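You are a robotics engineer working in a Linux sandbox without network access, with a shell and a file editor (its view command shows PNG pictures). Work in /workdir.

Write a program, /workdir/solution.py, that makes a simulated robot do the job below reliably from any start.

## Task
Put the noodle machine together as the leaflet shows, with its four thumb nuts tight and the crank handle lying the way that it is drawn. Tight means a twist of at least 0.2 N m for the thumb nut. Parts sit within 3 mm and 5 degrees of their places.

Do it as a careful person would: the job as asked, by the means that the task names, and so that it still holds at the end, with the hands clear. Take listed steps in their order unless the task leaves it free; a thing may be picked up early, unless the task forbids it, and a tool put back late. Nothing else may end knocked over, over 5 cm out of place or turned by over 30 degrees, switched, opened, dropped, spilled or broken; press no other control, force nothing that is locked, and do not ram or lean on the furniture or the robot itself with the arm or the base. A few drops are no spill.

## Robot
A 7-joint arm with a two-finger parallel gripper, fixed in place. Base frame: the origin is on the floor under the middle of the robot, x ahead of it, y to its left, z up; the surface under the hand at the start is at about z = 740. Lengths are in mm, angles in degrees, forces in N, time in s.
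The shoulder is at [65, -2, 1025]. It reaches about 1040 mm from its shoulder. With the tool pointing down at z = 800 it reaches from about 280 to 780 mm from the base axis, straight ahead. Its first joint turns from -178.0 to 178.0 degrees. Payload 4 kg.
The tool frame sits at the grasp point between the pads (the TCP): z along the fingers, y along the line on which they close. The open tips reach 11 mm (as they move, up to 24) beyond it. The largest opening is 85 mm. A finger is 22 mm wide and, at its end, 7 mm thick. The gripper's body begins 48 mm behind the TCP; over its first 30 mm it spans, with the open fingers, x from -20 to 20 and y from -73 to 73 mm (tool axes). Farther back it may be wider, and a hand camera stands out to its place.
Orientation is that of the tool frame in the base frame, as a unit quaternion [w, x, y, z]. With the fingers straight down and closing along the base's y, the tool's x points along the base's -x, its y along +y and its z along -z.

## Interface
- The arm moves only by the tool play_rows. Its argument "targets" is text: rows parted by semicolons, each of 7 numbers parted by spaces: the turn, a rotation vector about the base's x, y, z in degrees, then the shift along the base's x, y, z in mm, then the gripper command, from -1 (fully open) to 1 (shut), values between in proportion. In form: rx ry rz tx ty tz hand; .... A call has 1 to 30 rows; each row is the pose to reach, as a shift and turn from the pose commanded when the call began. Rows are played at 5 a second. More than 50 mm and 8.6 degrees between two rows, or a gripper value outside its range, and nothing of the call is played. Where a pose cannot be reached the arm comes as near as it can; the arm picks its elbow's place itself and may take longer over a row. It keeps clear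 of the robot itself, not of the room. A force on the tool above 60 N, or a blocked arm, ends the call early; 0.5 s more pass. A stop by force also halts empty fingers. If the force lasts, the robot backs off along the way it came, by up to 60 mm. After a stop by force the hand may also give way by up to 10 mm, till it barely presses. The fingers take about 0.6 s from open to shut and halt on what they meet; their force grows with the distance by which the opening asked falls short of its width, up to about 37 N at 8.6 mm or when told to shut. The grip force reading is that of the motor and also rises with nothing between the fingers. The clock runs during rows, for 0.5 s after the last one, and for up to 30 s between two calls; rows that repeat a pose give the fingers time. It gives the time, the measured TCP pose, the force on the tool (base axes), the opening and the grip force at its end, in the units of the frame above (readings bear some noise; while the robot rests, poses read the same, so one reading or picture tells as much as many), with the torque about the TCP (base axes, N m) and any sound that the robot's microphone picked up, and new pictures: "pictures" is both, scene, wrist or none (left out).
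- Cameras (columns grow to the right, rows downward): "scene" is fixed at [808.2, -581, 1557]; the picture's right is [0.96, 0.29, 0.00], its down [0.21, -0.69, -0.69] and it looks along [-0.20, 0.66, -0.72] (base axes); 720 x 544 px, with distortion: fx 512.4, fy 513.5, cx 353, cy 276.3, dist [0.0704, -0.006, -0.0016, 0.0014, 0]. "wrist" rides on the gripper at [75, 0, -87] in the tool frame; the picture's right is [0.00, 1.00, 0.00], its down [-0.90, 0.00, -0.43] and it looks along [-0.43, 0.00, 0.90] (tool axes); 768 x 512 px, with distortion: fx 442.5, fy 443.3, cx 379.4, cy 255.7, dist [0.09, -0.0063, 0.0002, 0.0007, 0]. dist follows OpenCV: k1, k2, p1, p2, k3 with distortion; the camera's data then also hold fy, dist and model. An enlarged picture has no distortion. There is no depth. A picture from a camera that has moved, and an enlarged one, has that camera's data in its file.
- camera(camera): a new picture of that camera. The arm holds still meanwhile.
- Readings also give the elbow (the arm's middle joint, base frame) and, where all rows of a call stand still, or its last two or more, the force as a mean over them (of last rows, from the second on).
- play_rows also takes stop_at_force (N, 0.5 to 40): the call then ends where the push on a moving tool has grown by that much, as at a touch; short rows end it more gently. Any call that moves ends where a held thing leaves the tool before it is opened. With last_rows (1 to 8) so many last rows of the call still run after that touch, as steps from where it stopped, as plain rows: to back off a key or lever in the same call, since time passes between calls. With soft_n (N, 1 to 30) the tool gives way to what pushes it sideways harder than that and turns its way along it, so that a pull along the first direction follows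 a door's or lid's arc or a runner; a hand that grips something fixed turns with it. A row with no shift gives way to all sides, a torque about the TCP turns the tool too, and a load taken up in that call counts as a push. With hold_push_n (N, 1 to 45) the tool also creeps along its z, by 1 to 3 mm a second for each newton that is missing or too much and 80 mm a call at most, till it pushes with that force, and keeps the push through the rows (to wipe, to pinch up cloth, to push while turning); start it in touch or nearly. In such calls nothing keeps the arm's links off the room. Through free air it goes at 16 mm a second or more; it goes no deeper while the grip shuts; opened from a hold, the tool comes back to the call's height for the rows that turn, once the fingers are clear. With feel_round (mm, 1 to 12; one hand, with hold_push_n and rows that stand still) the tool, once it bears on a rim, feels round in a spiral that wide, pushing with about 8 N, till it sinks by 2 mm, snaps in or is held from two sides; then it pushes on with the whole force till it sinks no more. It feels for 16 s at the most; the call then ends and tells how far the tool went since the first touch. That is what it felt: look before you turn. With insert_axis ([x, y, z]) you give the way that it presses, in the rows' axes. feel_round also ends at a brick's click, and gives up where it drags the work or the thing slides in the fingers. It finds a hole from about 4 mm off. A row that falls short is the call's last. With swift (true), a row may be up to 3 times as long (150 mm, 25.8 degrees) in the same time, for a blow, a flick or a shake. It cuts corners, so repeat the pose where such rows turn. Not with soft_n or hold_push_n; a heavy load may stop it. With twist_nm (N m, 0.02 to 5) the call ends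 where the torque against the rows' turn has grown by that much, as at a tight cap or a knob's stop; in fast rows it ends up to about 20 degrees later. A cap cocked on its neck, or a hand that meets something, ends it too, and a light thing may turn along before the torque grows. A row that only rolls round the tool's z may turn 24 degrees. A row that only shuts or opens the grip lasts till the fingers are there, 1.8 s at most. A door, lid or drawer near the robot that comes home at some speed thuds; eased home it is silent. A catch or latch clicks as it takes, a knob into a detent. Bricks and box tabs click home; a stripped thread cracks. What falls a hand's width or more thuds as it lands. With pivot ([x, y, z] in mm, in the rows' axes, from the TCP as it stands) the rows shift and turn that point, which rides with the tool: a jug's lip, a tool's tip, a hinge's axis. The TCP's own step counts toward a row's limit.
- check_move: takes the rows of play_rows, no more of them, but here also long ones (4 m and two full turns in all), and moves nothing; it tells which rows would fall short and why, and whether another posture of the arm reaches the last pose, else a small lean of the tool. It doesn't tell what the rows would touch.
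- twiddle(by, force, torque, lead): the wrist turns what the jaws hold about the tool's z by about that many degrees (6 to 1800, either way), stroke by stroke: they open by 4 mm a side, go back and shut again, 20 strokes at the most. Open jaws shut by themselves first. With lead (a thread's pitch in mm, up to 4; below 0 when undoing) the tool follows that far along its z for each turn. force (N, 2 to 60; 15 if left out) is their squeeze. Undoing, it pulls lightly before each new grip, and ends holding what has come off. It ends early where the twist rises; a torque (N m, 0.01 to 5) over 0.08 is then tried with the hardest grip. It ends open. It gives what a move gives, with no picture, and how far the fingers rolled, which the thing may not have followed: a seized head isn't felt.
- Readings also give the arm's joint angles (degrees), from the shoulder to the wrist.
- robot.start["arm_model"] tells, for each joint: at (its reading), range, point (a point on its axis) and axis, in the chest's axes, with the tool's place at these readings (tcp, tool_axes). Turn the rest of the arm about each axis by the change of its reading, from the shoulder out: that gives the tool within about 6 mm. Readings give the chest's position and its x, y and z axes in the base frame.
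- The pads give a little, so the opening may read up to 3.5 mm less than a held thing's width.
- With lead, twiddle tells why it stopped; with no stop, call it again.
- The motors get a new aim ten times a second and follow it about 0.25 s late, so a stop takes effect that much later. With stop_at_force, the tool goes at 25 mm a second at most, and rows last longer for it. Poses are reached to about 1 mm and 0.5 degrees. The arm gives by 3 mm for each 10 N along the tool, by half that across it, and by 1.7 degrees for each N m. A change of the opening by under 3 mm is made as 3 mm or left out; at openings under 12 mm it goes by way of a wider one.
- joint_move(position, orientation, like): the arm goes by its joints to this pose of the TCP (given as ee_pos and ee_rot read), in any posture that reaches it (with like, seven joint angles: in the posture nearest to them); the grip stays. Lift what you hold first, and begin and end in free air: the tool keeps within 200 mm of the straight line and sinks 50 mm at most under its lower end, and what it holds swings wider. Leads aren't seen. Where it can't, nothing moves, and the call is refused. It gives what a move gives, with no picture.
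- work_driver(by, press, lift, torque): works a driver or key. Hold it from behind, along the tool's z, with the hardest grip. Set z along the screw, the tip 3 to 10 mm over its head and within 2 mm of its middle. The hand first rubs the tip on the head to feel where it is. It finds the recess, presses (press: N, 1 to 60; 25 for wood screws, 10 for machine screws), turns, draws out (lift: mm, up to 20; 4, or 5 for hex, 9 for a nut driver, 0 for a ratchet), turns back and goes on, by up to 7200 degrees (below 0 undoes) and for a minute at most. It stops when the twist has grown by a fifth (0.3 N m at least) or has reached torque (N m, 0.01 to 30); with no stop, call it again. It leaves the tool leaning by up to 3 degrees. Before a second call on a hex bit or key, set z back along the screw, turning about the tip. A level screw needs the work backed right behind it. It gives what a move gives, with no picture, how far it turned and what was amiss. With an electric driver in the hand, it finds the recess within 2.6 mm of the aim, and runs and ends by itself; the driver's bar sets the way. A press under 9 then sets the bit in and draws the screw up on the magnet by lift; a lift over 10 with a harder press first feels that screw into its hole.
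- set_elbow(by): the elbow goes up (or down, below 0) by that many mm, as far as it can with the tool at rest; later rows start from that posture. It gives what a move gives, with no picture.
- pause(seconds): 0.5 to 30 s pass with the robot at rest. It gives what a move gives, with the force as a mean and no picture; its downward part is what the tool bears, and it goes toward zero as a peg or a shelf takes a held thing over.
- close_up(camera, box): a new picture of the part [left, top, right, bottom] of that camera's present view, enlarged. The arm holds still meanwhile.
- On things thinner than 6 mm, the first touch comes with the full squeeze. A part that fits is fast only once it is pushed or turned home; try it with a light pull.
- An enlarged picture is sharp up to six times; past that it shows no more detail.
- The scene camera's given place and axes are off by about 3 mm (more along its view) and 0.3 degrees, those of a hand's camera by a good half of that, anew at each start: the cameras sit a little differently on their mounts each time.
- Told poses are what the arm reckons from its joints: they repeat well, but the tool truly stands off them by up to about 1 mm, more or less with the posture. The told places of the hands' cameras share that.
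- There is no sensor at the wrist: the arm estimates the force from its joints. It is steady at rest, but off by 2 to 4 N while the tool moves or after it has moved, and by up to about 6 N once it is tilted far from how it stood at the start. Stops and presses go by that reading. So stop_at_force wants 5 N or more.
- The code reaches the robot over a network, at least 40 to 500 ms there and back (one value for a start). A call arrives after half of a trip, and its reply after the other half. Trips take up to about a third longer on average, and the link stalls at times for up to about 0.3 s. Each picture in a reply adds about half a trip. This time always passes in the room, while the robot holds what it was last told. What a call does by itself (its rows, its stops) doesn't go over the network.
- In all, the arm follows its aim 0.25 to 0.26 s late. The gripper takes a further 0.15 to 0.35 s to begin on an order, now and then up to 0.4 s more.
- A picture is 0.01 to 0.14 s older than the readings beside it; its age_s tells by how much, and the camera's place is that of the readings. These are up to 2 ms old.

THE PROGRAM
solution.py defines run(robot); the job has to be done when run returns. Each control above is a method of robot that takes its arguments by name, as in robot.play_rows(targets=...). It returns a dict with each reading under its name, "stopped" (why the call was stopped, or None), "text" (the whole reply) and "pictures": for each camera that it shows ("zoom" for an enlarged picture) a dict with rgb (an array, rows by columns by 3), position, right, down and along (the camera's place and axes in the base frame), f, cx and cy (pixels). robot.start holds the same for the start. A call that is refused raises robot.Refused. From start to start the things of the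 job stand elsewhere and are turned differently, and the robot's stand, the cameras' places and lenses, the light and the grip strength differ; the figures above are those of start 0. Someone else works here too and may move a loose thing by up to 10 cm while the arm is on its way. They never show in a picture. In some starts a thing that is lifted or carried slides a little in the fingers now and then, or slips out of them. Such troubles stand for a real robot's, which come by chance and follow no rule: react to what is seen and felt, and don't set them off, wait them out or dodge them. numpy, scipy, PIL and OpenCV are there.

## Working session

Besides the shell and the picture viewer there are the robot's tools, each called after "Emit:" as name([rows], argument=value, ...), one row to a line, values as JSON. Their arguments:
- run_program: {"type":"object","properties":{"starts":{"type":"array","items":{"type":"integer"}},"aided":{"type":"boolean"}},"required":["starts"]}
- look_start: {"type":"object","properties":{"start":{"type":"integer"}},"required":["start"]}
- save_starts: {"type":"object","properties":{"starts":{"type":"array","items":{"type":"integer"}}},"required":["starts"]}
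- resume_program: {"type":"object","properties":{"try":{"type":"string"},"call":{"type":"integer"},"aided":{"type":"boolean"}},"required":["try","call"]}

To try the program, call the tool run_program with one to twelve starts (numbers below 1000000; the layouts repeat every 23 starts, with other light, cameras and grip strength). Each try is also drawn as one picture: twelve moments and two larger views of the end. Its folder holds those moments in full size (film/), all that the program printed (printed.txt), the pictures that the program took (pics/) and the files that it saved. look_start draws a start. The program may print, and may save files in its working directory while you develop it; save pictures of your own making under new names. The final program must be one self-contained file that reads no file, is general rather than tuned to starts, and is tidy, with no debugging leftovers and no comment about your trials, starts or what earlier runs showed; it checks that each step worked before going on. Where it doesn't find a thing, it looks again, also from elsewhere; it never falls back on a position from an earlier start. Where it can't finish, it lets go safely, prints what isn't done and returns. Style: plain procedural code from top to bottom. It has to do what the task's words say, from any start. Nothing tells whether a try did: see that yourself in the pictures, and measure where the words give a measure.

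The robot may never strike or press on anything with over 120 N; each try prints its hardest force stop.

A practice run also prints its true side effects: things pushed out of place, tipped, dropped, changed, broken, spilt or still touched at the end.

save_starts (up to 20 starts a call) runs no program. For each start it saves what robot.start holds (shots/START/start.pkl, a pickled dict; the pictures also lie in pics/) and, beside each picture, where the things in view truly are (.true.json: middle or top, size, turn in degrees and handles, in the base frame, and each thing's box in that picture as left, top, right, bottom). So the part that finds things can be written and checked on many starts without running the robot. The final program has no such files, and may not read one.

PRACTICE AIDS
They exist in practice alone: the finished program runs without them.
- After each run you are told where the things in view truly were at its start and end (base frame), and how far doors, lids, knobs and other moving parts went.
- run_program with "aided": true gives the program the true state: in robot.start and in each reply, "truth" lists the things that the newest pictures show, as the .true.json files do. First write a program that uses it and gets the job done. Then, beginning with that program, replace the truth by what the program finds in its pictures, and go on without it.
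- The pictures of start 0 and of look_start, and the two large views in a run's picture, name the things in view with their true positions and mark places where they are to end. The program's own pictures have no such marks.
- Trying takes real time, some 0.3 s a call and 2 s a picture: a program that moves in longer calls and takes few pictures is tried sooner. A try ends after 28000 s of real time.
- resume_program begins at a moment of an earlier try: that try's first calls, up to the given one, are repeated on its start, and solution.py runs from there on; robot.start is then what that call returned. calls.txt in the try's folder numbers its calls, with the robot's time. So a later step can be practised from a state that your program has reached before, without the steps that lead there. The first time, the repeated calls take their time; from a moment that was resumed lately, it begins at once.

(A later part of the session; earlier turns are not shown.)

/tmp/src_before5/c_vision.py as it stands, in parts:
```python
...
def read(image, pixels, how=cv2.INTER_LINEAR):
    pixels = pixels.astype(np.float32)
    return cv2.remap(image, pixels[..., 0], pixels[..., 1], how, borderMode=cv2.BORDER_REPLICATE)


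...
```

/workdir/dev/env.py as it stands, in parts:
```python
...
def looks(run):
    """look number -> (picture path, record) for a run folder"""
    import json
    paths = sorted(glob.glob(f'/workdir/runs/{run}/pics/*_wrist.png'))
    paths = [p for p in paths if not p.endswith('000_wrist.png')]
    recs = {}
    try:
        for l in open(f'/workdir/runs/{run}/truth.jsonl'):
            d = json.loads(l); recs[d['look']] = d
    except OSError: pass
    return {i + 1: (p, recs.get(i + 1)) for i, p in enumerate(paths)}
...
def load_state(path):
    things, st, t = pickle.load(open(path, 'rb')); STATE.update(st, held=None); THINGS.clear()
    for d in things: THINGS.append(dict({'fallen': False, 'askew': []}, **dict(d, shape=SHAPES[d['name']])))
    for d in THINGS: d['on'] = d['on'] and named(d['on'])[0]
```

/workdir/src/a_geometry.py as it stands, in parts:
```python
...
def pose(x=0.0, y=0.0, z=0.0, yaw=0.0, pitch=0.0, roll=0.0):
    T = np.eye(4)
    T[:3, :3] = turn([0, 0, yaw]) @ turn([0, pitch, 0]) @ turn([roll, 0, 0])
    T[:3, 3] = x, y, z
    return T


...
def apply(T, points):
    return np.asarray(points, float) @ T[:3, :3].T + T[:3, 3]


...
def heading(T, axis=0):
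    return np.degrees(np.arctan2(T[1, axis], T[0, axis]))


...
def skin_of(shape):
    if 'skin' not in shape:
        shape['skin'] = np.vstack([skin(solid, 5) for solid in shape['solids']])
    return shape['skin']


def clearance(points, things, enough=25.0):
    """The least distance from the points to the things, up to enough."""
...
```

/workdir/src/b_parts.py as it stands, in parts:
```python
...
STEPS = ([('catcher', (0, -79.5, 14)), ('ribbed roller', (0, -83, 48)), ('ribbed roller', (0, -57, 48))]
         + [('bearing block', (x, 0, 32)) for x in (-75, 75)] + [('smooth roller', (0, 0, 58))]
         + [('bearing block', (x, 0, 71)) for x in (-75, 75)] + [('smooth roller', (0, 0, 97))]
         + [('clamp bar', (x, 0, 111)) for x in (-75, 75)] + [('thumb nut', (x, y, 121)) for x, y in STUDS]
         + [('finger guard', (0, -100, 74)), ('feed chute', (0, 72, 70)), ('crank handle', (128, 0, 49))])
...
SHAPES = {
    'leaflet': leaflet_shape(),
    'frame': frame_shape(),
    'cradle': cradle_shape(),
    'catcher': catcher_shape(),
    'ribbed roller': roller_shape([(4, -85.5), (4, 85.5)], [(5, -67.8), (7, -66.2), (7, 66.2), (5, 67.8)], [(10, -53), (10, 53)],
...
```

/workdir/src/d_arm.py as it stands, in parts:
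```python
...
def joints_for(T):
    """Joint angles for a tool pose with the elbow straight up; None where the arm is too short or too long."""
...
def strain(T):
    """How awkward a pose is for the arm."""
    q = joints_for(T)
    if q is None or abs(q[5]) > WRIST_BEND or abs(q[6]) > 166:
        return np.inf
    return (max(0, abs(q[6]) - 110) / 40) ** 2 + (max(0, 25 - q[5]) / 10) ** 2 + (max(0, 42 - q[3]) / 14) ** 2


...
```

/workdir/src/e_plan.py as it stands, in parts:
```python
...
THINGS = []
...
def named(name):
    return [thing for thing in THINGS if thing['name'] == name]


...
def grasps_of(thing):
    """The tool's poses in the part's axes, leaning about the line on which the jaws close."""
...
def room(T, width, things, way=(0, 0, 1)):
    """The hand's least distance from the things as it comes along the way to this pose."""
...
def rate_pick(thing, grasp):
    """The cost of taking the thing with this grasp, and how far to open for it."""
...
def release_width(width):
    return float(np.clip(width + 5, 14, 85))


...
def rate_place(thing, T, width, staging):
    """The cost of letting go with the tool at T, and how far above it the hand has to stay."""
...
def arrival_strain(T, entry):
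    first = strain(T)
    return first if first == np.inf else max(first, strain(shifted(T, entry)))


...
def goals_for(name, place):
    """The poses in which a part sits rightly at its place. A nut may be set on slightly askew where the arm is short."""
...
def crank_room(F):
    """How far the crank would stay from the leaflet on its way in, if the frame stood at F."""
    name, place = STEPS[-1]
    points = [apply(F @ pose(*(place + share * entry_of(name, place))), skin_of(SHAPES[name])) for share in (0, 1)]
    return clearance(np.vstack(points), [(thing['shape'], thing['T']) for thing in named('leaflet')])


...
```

View /workdir/runs/020_start21/film.png

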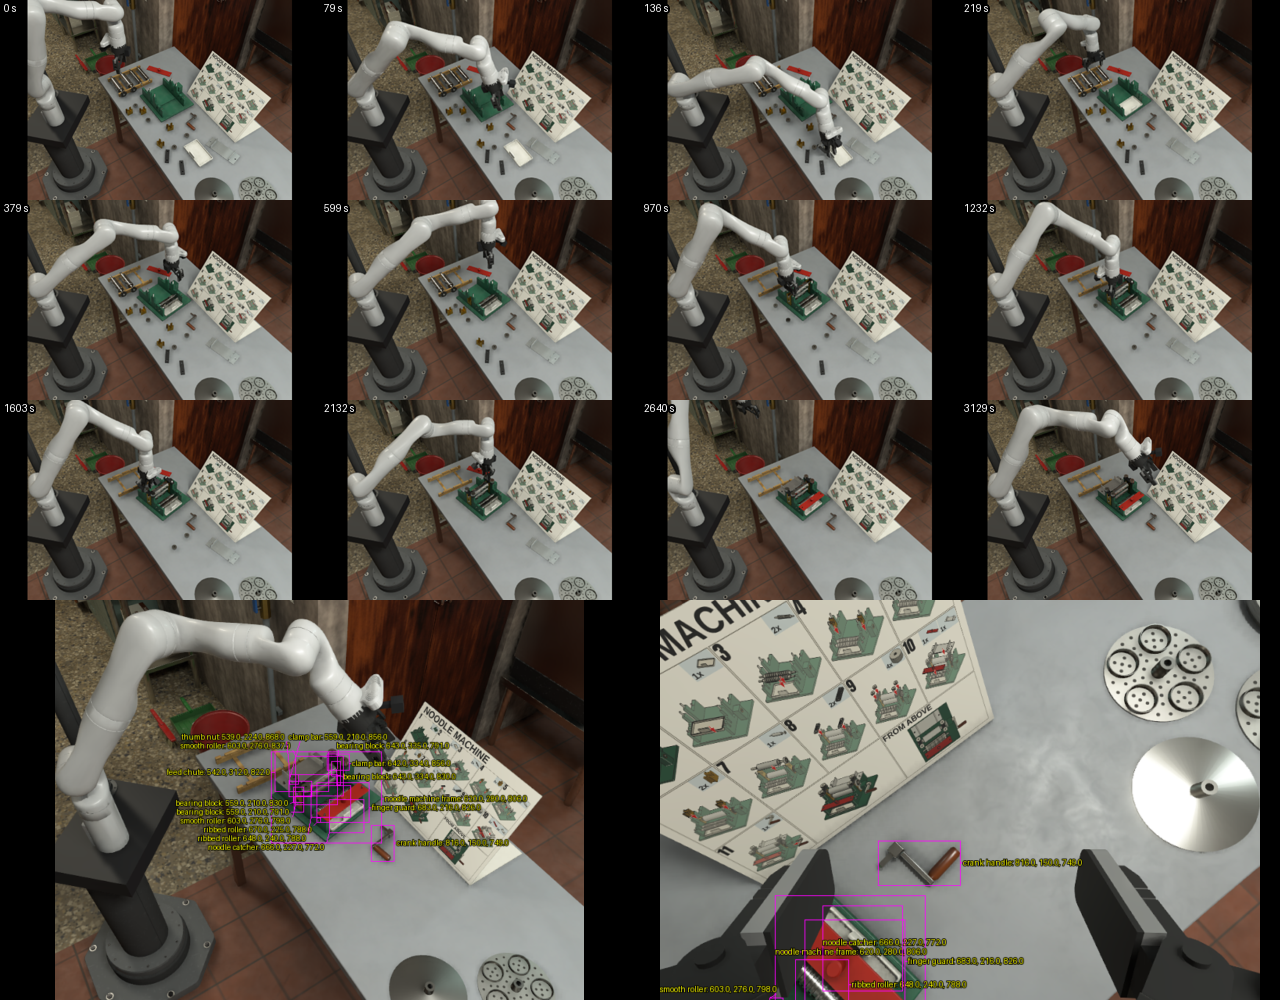

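```bash
cd /workdir && export OMP_NUM_THREADS=1 OPENBLAS_NUM_THREADS=1 && cat > /tmp/c1.py <<'EOF'
exec(open('/workdir/dev/env.py').read())
def note(*a): pass
for run in ('020_start21','020_start16'):
  for st in ('00','17'):
    load_state(f'/workdir/runs/{run}/state{st}.pkl')
    F=named('frame')[0]['T']; c=named('crank handle')[0]
    print(run,st,'frame',F[:2,3].round(),round(heading(F),1),'crank',c['T'][:3,3].round(),round(heading(c['T'])),'room',crank_room(F), 'leaflet', [(t['T'][:2,3].round(), round(heading(t['T']))) for t in named('leaflet')])
    name,place=STEPS[-1]
    print(' room final', clearance(apply(F@pose(*place),skin_of(SHAPES[name])),[(t['shape'],t['T']) for t in named('leaflet')]))
    if st=='00': continue
    (goal,extra,entry),=goals_for(name,place)
    for g in grasps_of(c):
        T=goal@g['G']; q=joints_for(T); 
        s=arrival_strain(T,entry)
        if q is None: continue
        rp=rate_place(c,T,g['width'],False)
        hit=[t['name'] for t in THINGS if t is not c and room(T,release_width(g['width']),[(t['shape'],t['T'])])<=0]
        P=c['T']@g['G']
        print('  ',g['G'][:3,3].round(), 'lean',round(np.degrees(np.arccos(-T[2,2]*.99999))),'cost %.1f'%g['cost'],'strain %.1f'%s,q[3:].round(),'place',rp,hit,'| pick strain %.1f'%strain(P), rate_pick(c,g) if strain(P)<np.inf else None)
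EOF
python3 /tmp/c1.py 2>&1 | cut -c1-220
```

```text
020_start21 00 frame [622. 268.] 46.1 crank [817. 190. 740.] -36 room -1.21125672370061 leaflet [(array([905., 213.]), -45)]
 room final -1.21125672370061
020_start21 17 frame [601. 272.] 55.9 crank [817. 190. 740.] -36 room 8.703862944552498 leaflet [(array([905., 213.]), -45)]
 room final 8.940355165207961
   [ 12. -31.  29.] lean 16 cost 0.3 strain inf [ 26.  15.  77. -73.] place (inf, None) ['clamp bar', 'thumb nut', 'smooth roller'] | pick strain inf None
   [ 12. -29.  29.] lean 24 cost 0.6 strain inf [ 35.  24.  70. -81.] place (inf, None) ['frame', 'clamp bar', 'thumb nut', 'smooth roller'] | pick strain inf None
   [ 12. -27.  29.] lean 32 cost 1.1 strain 1.6 [ 41.  34.  67. -89.] place (inf, None) ['frame', 'clamp bar', 'thumb nut', 'smooth roller'] | pick strain inf None
   [ 12. -25.  28.] lean 40 cost 1.8 strain 0.7 [ 45.  44.  66. -98.] place (inf, None) ['frame', 'clamp bar', 'bearing block', 'thumb nut', 'smooth roller'] | pick strain inf None
   [ 12. -24.  27.] lean 47 cost 2.5 strain 0.4 [  47.   52.   66. -106.] place (inf, None) ['frame', 'clamp bar', 'bearing block', 'thumb nut', 'smooth roller'] | pick strain inf None
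   [ 12. -23.  29.] lean 16 cost 1.1 strain inf [ 28.  16.  76. -74.] place (inf, None) ['frame', 'clamp bar', 'thumb nut', 'smooth roller'] | pick strain inf None
   [ 12. -21.  29.] lean 24 cost 1.4 strain inf [ 36.  25.  70. -82.] place (inf, None) ['frame', 'clamp bar', 'thumb nut', 'smooth roller'] | pick strain inf None
   [ 12. -19.  29.] lean 32 cost 1.9 strain 1.4 [ 42.  34.  67. -90.] place (inf, None) ['frame', 'clamp bar', 'bearing block', 'thumb nut', 'smooth roller'] | pick strain inf None
   [ 12. -17.  28.] lean 40 cost 2.6 strain 0.6 [ 46.  44.  66. -99.] place (inf, None) ['frame', 'clamp bar', 'bearing block', 'thumb nut', 'smooth roller'] | pick strain inf None
   [ 12. -16.  27.] lean 47 cost 3.3 strain 0.4 [  48.   52.   67. -106.] place (inf, None) ['frame', 'clamp bar', 'bearing block', 'thumb nut', 'smooth roller'] | pick strain inf None
   [ 12. -37.  29.] lean 16 cost 0.9 strain inf [ 25.  15.  78. -72.] place (inf, None) ['clamp bar', 'thumb nut', 'smooth roller'] | pick strain inf None
   [ 12. -35.  29.] lean 24 cost 1.2 strain inf [ 34.  24.  71. -80.] place (inf, None) ['clamp bar', 'thumb nut', 'smooth roller'] | pick strain inf None
   [ 12. -33.  29.] lean 32 cost 1.7 strain 1.8 [ 41.  34.  67. -89.] place (inf, None) ['clamp bar', 'thumb nut', 'thumb nut', 'smooth roller'] | pick strain inf None
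   [ 12. -31.  28.] lean 40 cost 2.4 strain 0.8 [ 45.  44.  66. -98.] place (inf, None) ['frame', 'clamp bar', 'bearing block', 'thumb nut', 'smooth roller'] | pick strain inf None
   [ 12. -30.  27.] lean 47 cost 3.1 strain 0.4 [  47.   52.   66. -105.] place (inf, None) ['frame', 'clamp bar', 'bearing block', 'thumb nut', 'smooth roller'] | pick strain inf None
   [ 37. -66.  28.] lean 16 cost 3.3 strain inf [28. -9. 67. 33.] place (0.0, 0) [] | pick strain 0.2 (0.0, 38.0)
   [ 35. -66.  29.] lean 24 cost 3.6 strain 0.2 [ 47. -17.  50.  41.] place (0.0, 0) [] | pick strain 0.0 (0.0, 38.0)
   [ 33. -66.  29.] lean 32 cost 4.1 strain 0.0 [ 60. -30.  37.  55.] place (0.0, 0) [] | pick strain 0.0 (0.0, 38.0)
   [ 31. -66.  28.] lean 40 cost 4.8 strain 0.0 [ 69. -52.  29.  78.] place (inf, None) ['thumb nut'] | pick strain 0.0 (0.0, 38.0)
   [ 30. -66.  27.] lean 47 cost 5.5 strain 0.0 [ 76. -79.  27. 105.] place (inf, None) ['clamp bar', 'thumb nut', 'smooth roller'] | pick strain 0.0 (inf, None)
020_start16 00 frame [574. 375.] 136.5 crank [694. 203. 740.] -145 room 25.0 leaflet [(array([848., 338.]), -46)]
 room final 25.0
020_start16 17 frame [574. 375.] 136.5 crank [698. 209. 740.] -140 room 25.0 leaflet [(array([848., 338.]), -46)]
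 room final 25.0
   [ 12. -36.  27.] lean 0 cost 0.0 strain 0.0 [49.  0. 70. -2.] place (inf, None) ['frame', 'clamp bar', 'thumb nut'] | pick strain 0.0 (inf, None)
   [ 12. -34.  28.] lean 8 cost 0.1 strain 0.0 [65.  1. 54. -3.] place (inf, None) ['clamp bar', 'thumb nut', 'smooth roller'] | pick strain 0.0 (np.float64(0.011063508665545122), 27.9)
   [ 12. -31.  29.] lean 16 cost 0.3 strain 0.0 [77.  1. 38. -3.] place (inf, None) ['clamp bar', 'thumb nut', 'smooth roller'] | pick strain 0.1 (0.0, 27.9)
   [ 12. -29.  29.] lean 24 cost 0.6 strain 0.1 [88.  3. 22. -5.] place (inf, None) ['frame', 'clamp bar', 'thumb nut', 'smooth roller'] | pick strain 0.5 (inf, None)
   [ 12. -27.  29.] lean 32 cost 1.1 strain 3.4 [ 97.  15.   7. -17.] place (inf, None) ['frame', 'clamp bar', 'thumb nut', 'smooth roller'] | pick strain inf None
   [ 12. -25.  28.] lean 40 cost 1.8 strain 12.5 [105. -12. -10.  10.] place (inf, None) ['frame', 'clamp bar', 'bearing block', 'thumb nut', 'smooth roller'] | pick strain inf None
   [ 12. -24.  27.] lean 47 cost 2.5 strain 24.6 [111.  -6. -25.   3.] place (inf, None) ['frame', 'clamp bar', 'bearing block', 'thumb nut', 'smooth roller'] | pick strain inf None
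   [ 12. -36.  27.] lean 0 cost 0.0 strain inf [ 49.   0.  70. 178.] place (inf, None) ['frame', 'clamp bar', 'thumb nut'] | pick strain 0.0 (0.0, 27.9)
   [ 12. -38.  28.] lean 8 cost 0.1 strain inf [ 28.  -0.  90. 178.] place (inf, None) ['thumb nut'] | pick strain 0.0 (0.0, 27.9)
   [ 12. -28.  27.] lean 0 cost 0.8 strain 0.0 [52.  0. 68. -2.] place (inf, None) ['frame', 'clamp bar', 'thumb nut', 'smooth roller'] | pick strain 0.0 (inf, None)
   [ 12. -26.  28.] lean 8 cost 0.9 strain 0.0 [67.  1. 52. -3.] place (inf, None) ['frame', 'clamp bar', 'thumb nut', 'smooth roller'] | pick strain 0.0 (0.0, 27.9)
   [ 12. -23.  29.] lean 16 cost 1.1 strain 0.0 [79.  1. 37. -4.] place (inf, None) ['frame', 'clamp bar', 'thumb nut', 'smooth roller'] | pick strain 0.1 (0.0, 27.9)
   [ 12. -21.  29.] lean 24 cost 1.4 strain 0.1 [90.  3. 21. -6.] place (inf, None) ['frame', 'clamp bar', 'thumb nut', 'smooth roller'] | pick strain 0.7 (inf, None)
   [ 12. -19.  29.] lean 32 cost 1.9 strain 3.8 [ 99.  17.   6. -20.] place (inf, None) ['frame', 'clamp bar', 'bearing block', 'thumb nut', 'smooth roller'] | pick strain inf None
   [ 12. -17.  28.] lean 40 cost 2.6 strain 13.2 [107. -11. -11.   9.] place (inf, None) ['frame', 'clamp bar', 'bearing block', 'thumb nut', 'smooth roller'] | pick strain inf None
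   [ 12. -16.  27.] lean 47 cost 3.3 strain 25.7 [113.  -6. -26.   3.] place (inf, None) ['frame', 'clamp bar', 'bearing block', 'thumb nut', 'smooth roller'] | pick strain inf None
   [ 12. -28.  27.] lean 0 cost 0.8 strain inf [ 52.   0.  68. 178.] place (inf, None) ['frame', 'clamp bar', 'thumb nut', 'smooth roller'] | pick strain 0.0 (0.0, 27.9)
   [ 12. -30.  28.] lean 8 cost 0.9 strain inf [ 33.  -0.  87. 178.] place (inf, None) ['frame', 'thumb nut'] | pick strain 0.0 (0.0, 27.9)
   [ 12. -42.  27.] lean 0 cost 0.6 strain 0.0 [47.  0. 71. -2.] place (inf, None) ['clamp bar', 'thumb nut'] | pick strain 0.0 (inf, None)
   [ 12. -40.  28.] lean 8 cost 0.7 strain 0.0 [63.  1. 55. -3.] place (inf, None) ['frame', 'clamp bar', 'thumb nut'] | pick strain 0.0 (inf, None)
   [ 12. -37.  29.] lean 16 cost 0.9 strain 0.0 [75.  1. 39. -3.] place (inf, None) ['clamp bar', 'thumb nut', 'smooth roller'] | pick strain 0.1 (np.float64(2.642461583781727), 27.9)
   [ 12. -35.  29.] lean 24 cost 1.2 strain 0.0 [86.  3. 23. -5.] place (inf, None) ['clamp bar', 'thumb nut', 'smooth roller'] | pick strain 0.3 (np.float64(2.8285849791685442), 27.9)
   [ 12. -33.  29.] lean 32 cost 1.7 strain 3.1 [ 96.  13.   7. -15.] place (inf, None) ['clamp bar', 'thumb nut', 'thumb nut', 'smooth roller'] | pick strain 2.0 (inf, None)
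   [ 12. -31.  28.] lean 40 cost 2.4 strain 12.0 [104. -13.  -9.  11.] place (inf, None) ['frame', 'clamp bar', 'bearing block', 'thumb nut', 'smooth roller'] | pick strain inf None
   [ 12. -30.  27.] lean 47 cost 3.1 strain 23.8 [110.  -6. -24.   4.] place (inf, None) ['frame', 'clamp bar', 'bearing block', 'thumb nut', 'smooth roller'] | pick strain inf None
   [ 12. -42.  27.] lean 0 cost 0.6 strain inf [ 47.   0.  71. 178.] place (inf, None) ['clamp bar', 'thumb nut'] | pick strain 0.0 (np.float64(0.3881939076984344), 27.9)
   [ 12. -44.  28.] lean 8 cost 0.7 strain inf [ 24.  -0.  92. 178.] place (np.float64(0.7386804316569902), 0) [] | pick strain 0.0 (np.float64(4.138145999647049), 27.9)
   [ 42. -66.  26.] lean 0 cost 3.0 strain 0.3 [36.  0. 78. 85.] place (0.0, 0) [] | pick strain 1.7 (inf, None)
   [ 40. -66.  28.] lean 8 cost 3.1 strain 0.2 [37. -8. 77. 91.] place (0.0, 0) [] | pick strain 1.8 (inf, None)
   [ 37. -66.  28.] lean 16 cost 3.3 strain 0.1 [ 37. -16.  77.  97.] place (0.0, 0) [] | pick strain 2.0 (inf, None)
   [ 35. -66.  29.] lean 24 cost 3.6 strain 0.2 [ 36. -24.  79. 102.] place (0.0, 0) [] | pick strain inf None
   [ 33. -66.  29.] lean 32 cost 4.1 strain 0.3 [ 34. -32.  82. 106.] place (0.0, 0) [] | pick strain inf None
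   [ 31. -66.  28.] lean 40 cost 4.8 strain 0.6 [ 31. -39.  86. 110.] place (inf, None) ['thumb nut'] | pick strain inf None
   [ 30. -66.  27.] lean 47 cost 5.5 strain 1.1 [ 27. -45.  90. 111.] place (inf, None) ['clamp bar', 'thumb nut', 'smooth roller'] | pick strain inf None
   [ 42. -66.  26.] lean 0 cost 3.0 strain 0.3 [ 36.   0.  78. -95.] place (0.0, 0) [] | pick strain 0.0 (inf, None)
   [ 44. -66.  28.] lean 8 cost 3.1 strain 0.7 [  33.    8.   80. -100.] place (0.0, 0) [] | pick strain 0.0 (inf, None)
   [ 47. -66.  28.] lean 16 cost 3.3 strain 1.6 [  29.   16.   84. -104.] place (0.0, 0) [] | pick strain 0.0 (inf, None)
   [ 49. -66.  29.] lean 24 cost 3.6 strain inf [  23.   23.   89. -107.] place (0.0, 0) [] | pick strain 1.0 (inf, None)
```

```bash
cd /workdir && sed -n 528,566p runs/020_start16/log.txt | cut -c1-200 | grep -v "^  look"
```

```text
  frame [-0.09 -0.17  0.27 -0.    0.    0.05] 0.57
  check [-0.5 -0.3  1.3  0.   0.   0.1] 0.68 misfit 0.46
STEP feed chute (0, 72, 70) staging False cost 2.5 drop 0 opening 24 width 4.0 lean 15 [848. 198. 740.] [0. 0. 1.] -> [-0. -0.  1.] t=1789
  rival [-0.   0.2 -0.2] [-0.  0.  1.] 0.71
  sight feed chute [ 0.2 -0.2  0.   0.   0.   0. ] 0.71
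  down False [ 0.2 -0.2 -0.1 -0.2  0.1 -0.2]
  closed 4.0 37.9 [-0.2  0.7  0.3 -0.3  0.1  0.3] [-0.1, -0.8, 0.4] t=1802.8
  gripped [-0.1  0.9 -0.3  0.2 -0.1  0. ] 0.73
  marks 289 of 319
  low route: 32 steps, rise 0, heights [43, 43, 43, 43, 43, 43, 43, 43, 43, 113, 179]
  load [(array([-0.2, -0.1,  0.4, -0. ,  0.4, -0.1]), 0.79), (array([-0.1, -0.1,  0.5, -0. ,  0.8, -0.1]), 0.79)]
  frame [ 0.12 -0.35  0.03  0.   -0.   -0.04] 0.49
  load [(array([-0.2,  0.1,  0.3,  0. ,  0.4, -0.1]), 0.8), (array([-0.2,  0.1,  0.3,  0. ,  0.2, -0.1]), 0.8)]
  frame [-0.23 -0.01 -0.04  0.   -0.   -0.02] 0.47
  placed False [0.4 0.5 0.5] [-0.7, -0.9, 2.5]
  frame [-0.07  0.21  0.06  0.   -0.    0.01] 0.47
  check [ 0.6  0.6  0.3 -0.3  0.3 -0. ] 0.74 misfit 0.32
TROUBLE Trouble('there is no way to bring the crank handle to its place') t=1827 
  fallen crank handle [(0.51, 659, 219, 749, 1.0, 'table'), (0.44, 659, 219, 750, 1.0, 'askew'), (0.44, 659, 219, 750, 1.0, 'askew'), (0.44, 659, 219, 750, 1.0, 'askew'), (0.44, 659, 219, 750, 1.0, 'a
  find crank handle [(698, 209, -140, 0.3), (632, 242, 41, 0.19), (706, 191, -140, 0.13), (1038, -147, -59, 0.12)]
  closely crank handle [660. 220. 749.] 1.0 wide 0.47 zoom 0.58 (512, 768, 3) (1298.7, 1298.7, 388.1, 405.7)
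TROUBLE Trouble('there is no way to bring the crank handle to its place') t=1879 
```

```bash
cd /workdir && grep -n "TROUBLE\|^STEP" runs/020_start22/log.txt | cut -c1-170 | head -60
```

```text
40:STEP catcher (0, -79.5, 14) staging False cost 0.0 drop 0 opening 24 width 4.8 lean 0 [ 620. -439.  740.] [0. 0. 1.] -> [0. 0. 1.] t=91
60:STEP ribbed roller (0, -83, 48) staging False cost 0.0 drop 0 opening 44 width 24.4 lean 0 [623. 234. 762.] [0. 0. 1.] -> [0. 0. 1.] t=133
80:STEP ribbed roller (0, -57, 48) staging False cost 5.6 drop 15 opening 44 width 24.4 lean 0 [678. 235. 762.] [ 0. -0.  1.] -> [ 0.  -0.3  1. ] t=173
100:STEP bearing block (-75, 0, 32) staging False cost 1.2 drop 0 opening 41 width 21.6 lean 0 [ 516. -302.  740.] [0. 0. 1.] -> [-0. -0.  1.] t=243
120:STEP bearing block (75, 0, 32) staging False cost 6.3 drop 15 opening 41 width 21.6 lean 8 [ 716. -248.  740.] [ 0. -0.  1.] -> [-0. -0.  1.] t=286
126:TROUBLE Trouble('the fingers missed the bearing block') t=304 
154:STEP bearing block (75, 0, 32) staging False cost 6.2 drop 15 opening 41 width 21.6 lean 0 [469. -44. 740.] [-0.  0.  1.] -> [ 0. -0.  1.] t=387
177:STEP smooth roller (0, 0, 58) staging False cost 0.0 drop 0 opening 57 width 37.7 lean 0 [487. 234. 764.] [-0.  0.  1.] -> [-0.  0.  1.] t=435
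197:STEP bearing block (-75, 0, 71) staging False cost 0.0 drop 0 opening 41 width 21.6 lean 0 [ 657. -249.  740.] [0. 0. 1.] -> [ 0. -0.  1.] t=474
220:STEP bearing block (75, 0, 71) staging True cost 1.7 drop 0 opening 54 width 34.0 lean 16 [ 752. -312.  740.] [0. 0. 1.] -> [0. 0. 1.] t=517
233:STEP bearing block (75, 0, 71) staging False cost 0.1 drop 0 opening 41 width 21.6 lean 8 [ 656. -400.  740.] [0. 0. 1.] -> [ 0. -0.  1.] t=541
253:STEP smooth roller (0, 0, 97) staging False cost 0.0 drop 0 opening 57 width 37.7 lean 0 [558. 234. 764.] [-0.  0.  1.] -> [-0.  0.  1.] t=573
265:TROUBLE Trouble('the smooth roller slipped out of the fingers') t=589 
274:STEP smooth roller (0, 0, 97) staging False cost 0.0 drop 0 opening 57 width 37.7 lean 0 [559. 236. 764.] [ 0. -0.  1.] -> [-0.  0.  1.] t=604
294:STEP clamp bar (-75, 0, 111) staging False cost 0.4 drop 0 opening 85 width 71.8 lean 8 [ 502. -508.  740.] [-0.  0.  1.] -> [-0.  0.  1.] t=653
317:STEP clamp bar (75, 0, 111) staging False cost 0.4 drop 0 opening 85 width 71.8 lean 8 [ 492. -397.  740.] [-0.  0.  1.] -> [-0.  0.  1.] t=698
337:STEP thumb nut (-75, -24.5, 121) staging False cost 0.0 drop 0 opening 45 width 25.3 lean 0 [ 518. -108.  740.] [ 0. -0.  1.] -> [0. 0. 1.] t=732
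366:STEP thumb nut (-75, 24.5, 121) staging False cost 0.0 drop 0 opening 45 width 25.3 lean 0 [530.  39. 740.] [0. 0. 1.] -> [ 0. -0.  1.] t=952
378:TROUBLE Trouble('the thumb nut slipped out of the fingers') t=969 
397:STEP thumb nut (-75, 24.5, 121) staging False cost 0.0 drop 0 opening 45 width 25.3 lean 0 [604.  86. 740.] [-0. -0.  1.] -> [-0. -0.  1.] t=1018
410:TROUBLE Trouble('the thumb nut slipped out of the fingers') t=1036 
418:STEP thumb nut (-75, 24.5, 121) staging True cost 1.3 drop 0 opening 45 width 25.3 lean 24 [ 562. -660.  740.] [0. 0. 1.] -> [0. 0. 1.] t=1049
424:TROUBLE Trouble('the fingers missed the thumb nut') t=1075 
441:STEP thumb nut (-75, 24.5, 121) staging False cost 0.0 drop 0 opening 45 width 25.3 lean 0 [ 518. -108.  740.] [-0. -0.  1.] -> [-0. -0.  1.] t=1122
466:STEP thumb nut (75, -24.5, 121) staging True cost 0.5 drop 0 opening 45 width 25.3 lean 21 [667.  31. 745.] [-0.6 -0.   0.8] -> [0. 0. 1.] t=1336
469:STEP thumb nut (75, -24.5, 121) staging True cost 0.6 drop 0 opening 45 width 25.3 lean 47 [665.  32. 745.] [-0.6 -0.   0.8] -> [0. 0. 1.] t=1345
472:TROUBLE Trouble('the thumb nut is not where it was') t=1356 
495:STEP thumb nut (75, -24.5, 121) staging True cost 0.1 drop 0 opening 45 width 25.3 lean 3 [648. 105. 740.] [-0. -0.  1.] -> [0. 0. 1.] t=1412
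507:STEP thumb nut (75, -24.5, 121) staging False cost 0.0 drop 0 opening 45 width 25.3 lean 0 [640.  96. 740.] [0. 0. 1.] -> [0. 0. 1.] t=1438
520:TROUBLE Trouble('the thumb nut slipped out of the fingers') t=1462 
526:STEP thumb nut (75, -24.5, 121) staging True cost 0.1 drop 0 opening 45 width 25.3 lean 10 [ 517. -138.  741.] [-0.2 -0.   1. ] -> [0. 0. 1.] t=1477
540:STEP thumb nut (75, -24.5, 121) staging False cost 0.0 drop 0 opening 45 width 25.3 lean 0 [ 512. -144.  740.] [0. 0. 1.] -> [0. 0. 1.] t=1508
564:STEP thumb nut (75, 24.5, 121) staging True cost 1.9 drop 0 opening 45 width 25.3 lean 24 [ 563. -661.  740.] [ 0. -0.  1.] -> [0. 0. 1.] t=1722
572:TROUBLE Trouble('the fingers missed the thumb nut') t=1742 
594:TROUBLE Trouble('there is no way to bring the thumb nut to its place') t=1808 
613:TROUBLE Trouble('there is no way to bring the thumb nut to its place') t=1877 
634:STEP thumb nut (75, 24.5, 121) staging True cost 11.7 drop 0 opening 45 width 25.3 lean 45 [ 562. -662.  755.] [ 0. -0. -1.] -> [-1.  0.  0.] t=1953
640:STEP thumb nut (75, 24.5, 121) staging True cost 2.1 drop 0 opening 45 width 25.3 lean 24 [ 567. -666.  740.] [ 0. -0.  1.] -> [0. 0. 1.] t=1961
648:TROUBLE Trouble('the fingers missed the thumb nut') t=1982 
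668:TROUBLE Trouble('there is no way to bring the thumb nut to its place') t=2038 
687:STEP thumb nut (75, 24.5, 121) staging True cost 1.8 drop 0 opening 45 width 25.3 lean 24 [ 562. -659.  740.] [-0.  0.  1.] -> [0. 0. 1.] t=2109
695:TROUBLE Trouble('the fingers missed the thumb nut') t=2131 
717:STEP thumb nut (75, 24.5, 121) staging True cost 8.7 drop 0 opening 45 width 25.3 lean 45 [ 567. -664.  755.] [ 0. -0. -1.] -> [-1.  0.  0.] t=2193
723:STEP thumb nut (75, 24.5, 121) staging True cost 2.2 drop 0 opening 45 width 25.3 lean 32 [ 571. -668.  740.] [ 0. -0.  1.] -> [0. 0. 1.] t=2200
731:TROUBLE Trouble('the fingers missed the thumb nut') t=2219 
751:TROUBLE Trouble('there is no way to bring the thumb nut to its place') t=2275 
771:STEP thumb nut (75, 24.5, 121) staging True cost 4.5 drop 0 opening 45 width 25.3 lean 40 [ 541. -791.  740.] [-0. -0.  1.] -> [0. 0. 1.] t=2344
777:TROUBLE Trouble('the thumb nut is not where it was') t=2354 
798:STEP thumb nut (75, 24.5, 121) staging True cost 8.7 drop 0 opening 45 width 25.3 lean 45 [ 567. -665.  755.] [-0. -0. -1.] -> [-1.  0.  0.] t=2423
```

```bash
cd /workdir && sed -n 253,293p runs/020_start22/log.txt | cut -c1-260; export OMP_NUM_THREADS=1 OPENBLAS_NUM_THREADS=1; cat > /tmp/m1.py <<'EOF'
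exec(open('/workdir/dev/env.py').read())
L=looks('020_start22')
ns=[int(a) for a in sys.argv[1:]]
ims=[cv2.imread(L[n][0]) for n in ns]
for n,im in zip(ns,ims): cv2.putText(im,str(n),(10,30),0,1,(0,255,255),2)
while len(ims)%2: ims.append(np.zeros_like(ims[0]))
cv2.imwrite('/tmp/m.png',np.vstack([np.hstack(ims[i:i+2]) for i in range(0,len(ims),2)]))
EOF
```

```text
STEP smooth roller (0, 0, 97) staging False cost 0.0 drop 0 opening 57 width 37.7 lean 0 [558. 234. 764.] [-0.  0.  1.] -> [-0.  0.  1.] t=573
  look 78 t=577.5
  cradle [-0.2 -0.2 -0.   0.  -0.  -0. ] 0.55
  sight smooth roller [-0.  -0.2 -0.   0.  -0.  -0. ] 0.37
  down False [-0.2  0.1 -0.6 -0.2  0.3 -0.3]
  closed 37.6 43.7 [ 0.1 -0.2  0.1 -0.2 -0.4 -0.3] [-0.6, -1.9, -0.9] t=587.3
  look 79 t=587.3
  gripped [-0.3  0.1 -0.1  0.2  0.4  0.3] 0.58
  marks 170 of 190
  low route: 21 steps, rise 0, heights [175, 175, 175, 175, 175, 175, 175]
  drive stopped in row 6: the held thing left the tool; the commanded pose is now the measured one [345.2   1.4] [22. 43. -6. 81.  5. 56. 62.]
  SLIPPED 23.2 37.6 [558. 230. 851.] t=589.2 False
TROUBLE Trouble('the smooth roller slipped out of the fingers') t=589 
  look 80 t=594.3
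  look 81 t=597.6
  look 82 t=603.5
  review cradle [-0.4  1.9 -0.4  0.  -0.  -0. ] 0.37
  review thumb nut [-0.6  0.9 -0.  -0.   0.   0.1] 0.36
  roller smooth roller [(np.float64(-5.1), 0.05), (np.float64(6.8), 0.04)]
  roller smooth roller [(np.float64(-1.0), 0.27), (np.float64(-0.8), 0.21)]
  fallen smooth roller [(0.41, 559, 231, 764, 1.0, 'notch'), (0.36, 559, 230, 760, 1.0, 'table'), (0.32, 559, 230, 760, 1.0, 'askew'), (0.25, 559, 239, 761, 1.0, 'askew'), (0.23, 563, 230, 777, 1.0, 'askew')]
STEP smooth roller (0, 0, 97) staging False cost 0.0 drop 0 opening 57 width 37.7 lean 0 [559. 236. 764.] [ 0. -0.  1.] -> [-0.  0.  1.] t=604
  look 83 t=621.5
  cradle [-0.4 -1.4  0.3  0.  -0.   0.1] 0.55
  sight smooth roller [ 0.3 -1.4  0.3  0.  -0.   0.1] 0.29
  down False [-0.   0.1  0.2 -0.   0.2 -0.1]
  closed 37.3 43.7 [-0.3  0.3  0.5  0.3 -0.1 -0.1] [-2.0, 0.2, -2.3] t=631.3
  look 84 t=631.3
  gripped [-0.  -0.4 -0.5 -0.3  0.1  0.1] 0.57
  marks 157 of 178
  low route: 21 steps, rise 0, heights [174, 174, 174, 174, 174, 174, 174]
  look 85 t=639.2
  load [(array([ 0. ,  0.1, -0.1, -0. ,  0. , -0.1]), 0.56), (array([ 0. ,  0.1, -0.1, -0. ,  0. , -0.1]), 0.55)]
  frame [-1.12 -1.49 -0.45 -0.    0.    0.02] 0.5
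  look 86 t=645.5
  load [(array([ 0. ,  0. ,  0.1, -0. , -0.1, -0.1]), 0.57), (array([ 0. ,  0. ,  0.2, -0. , -0.1, -0.1]), 0.57)]
  frame [ 0.08 -0.21  0.07 -0.    0.    0.01] 0.48
  placed False [0.3 0.2 0.1] [-1.3, -0.7, -1.2]
  look 87 t=653.4
  frame [ 0.08 -0.13  0.22 -0.    0.    0.04] 0.5
  check [ 0.2 -0.1  0.1 -0.   0.1  0.4] 0.43 misfit 0.09
```

```bash
cd /workdir && export OMP_NUM_THREADS=1 OPENBLAS_NUM_THREADS=1; python3 /tmp/m1.py 78 80 81 82 83 87
```

```text
(no output)
```

View /tmp/m.png

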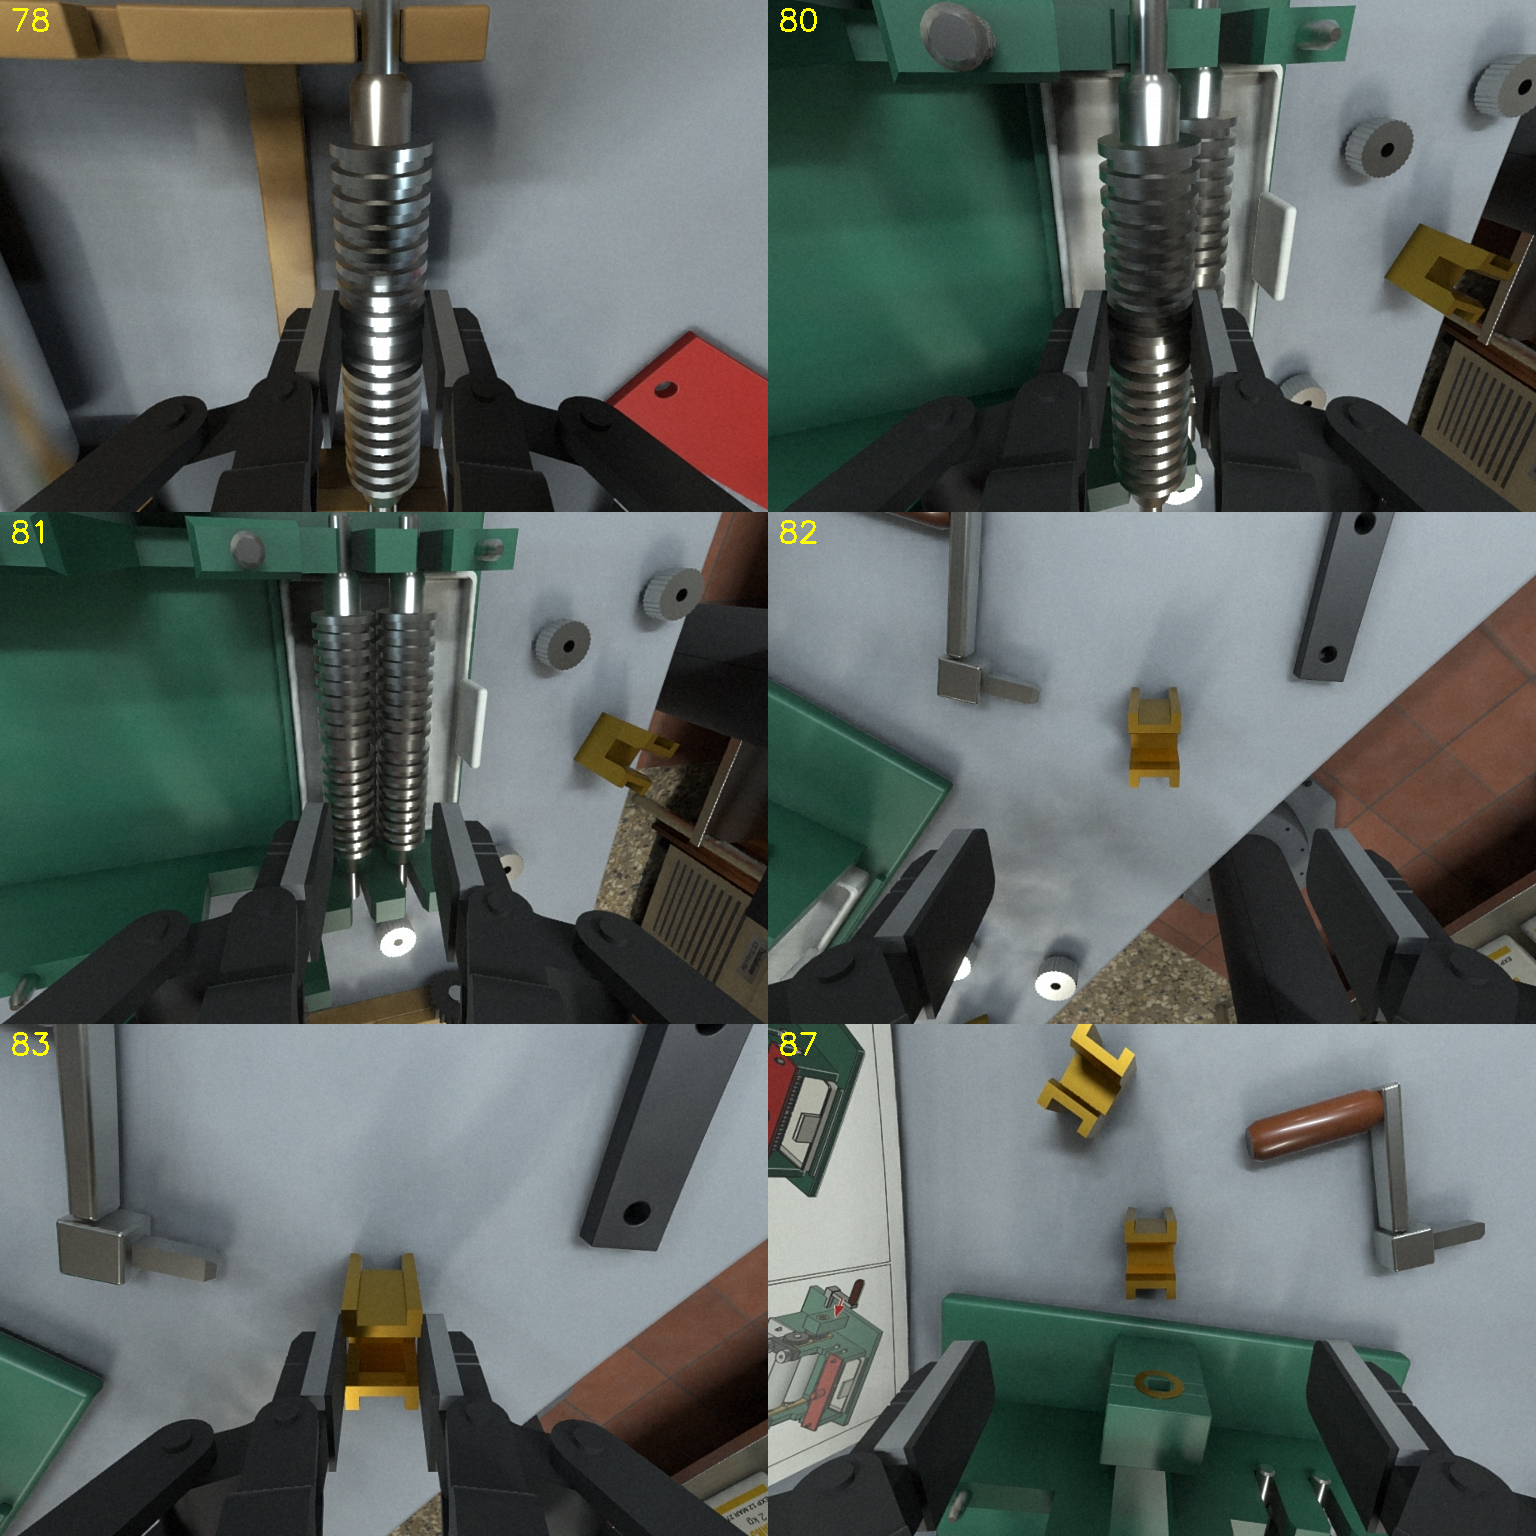

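```bash
cd /workdir && export OMP_NUM_THREADS=1 OPENBLAS_NUM_THREADS=1; ls runs/020_start22/pics | grep png | sort -n | tail -3; python3 - <<'EOF'
s=open('/workdir/dev/env.py').read()
s=s.replace("""    paths = sorted(glob.glob(f'/workdir/runs/{run}/pics/*_wrist.png'))
    paths = [p for p in paths if not p.endswith('000_wrist.png')]""","""    paths = sorted(glob.glob(f'/workdir/runs/{run}/pics/*_wrist.png'), key=lambda p: int(p.split('/')[-1].split('_')[0]))[1:]""")
open('/workdir/dev/env.py','w').write(s)
EOF
python3 /tmp/m1.py 80 81 82 83
```

```text
1103_wrist.png
1104_zoom.png
1106_wrist.png
```

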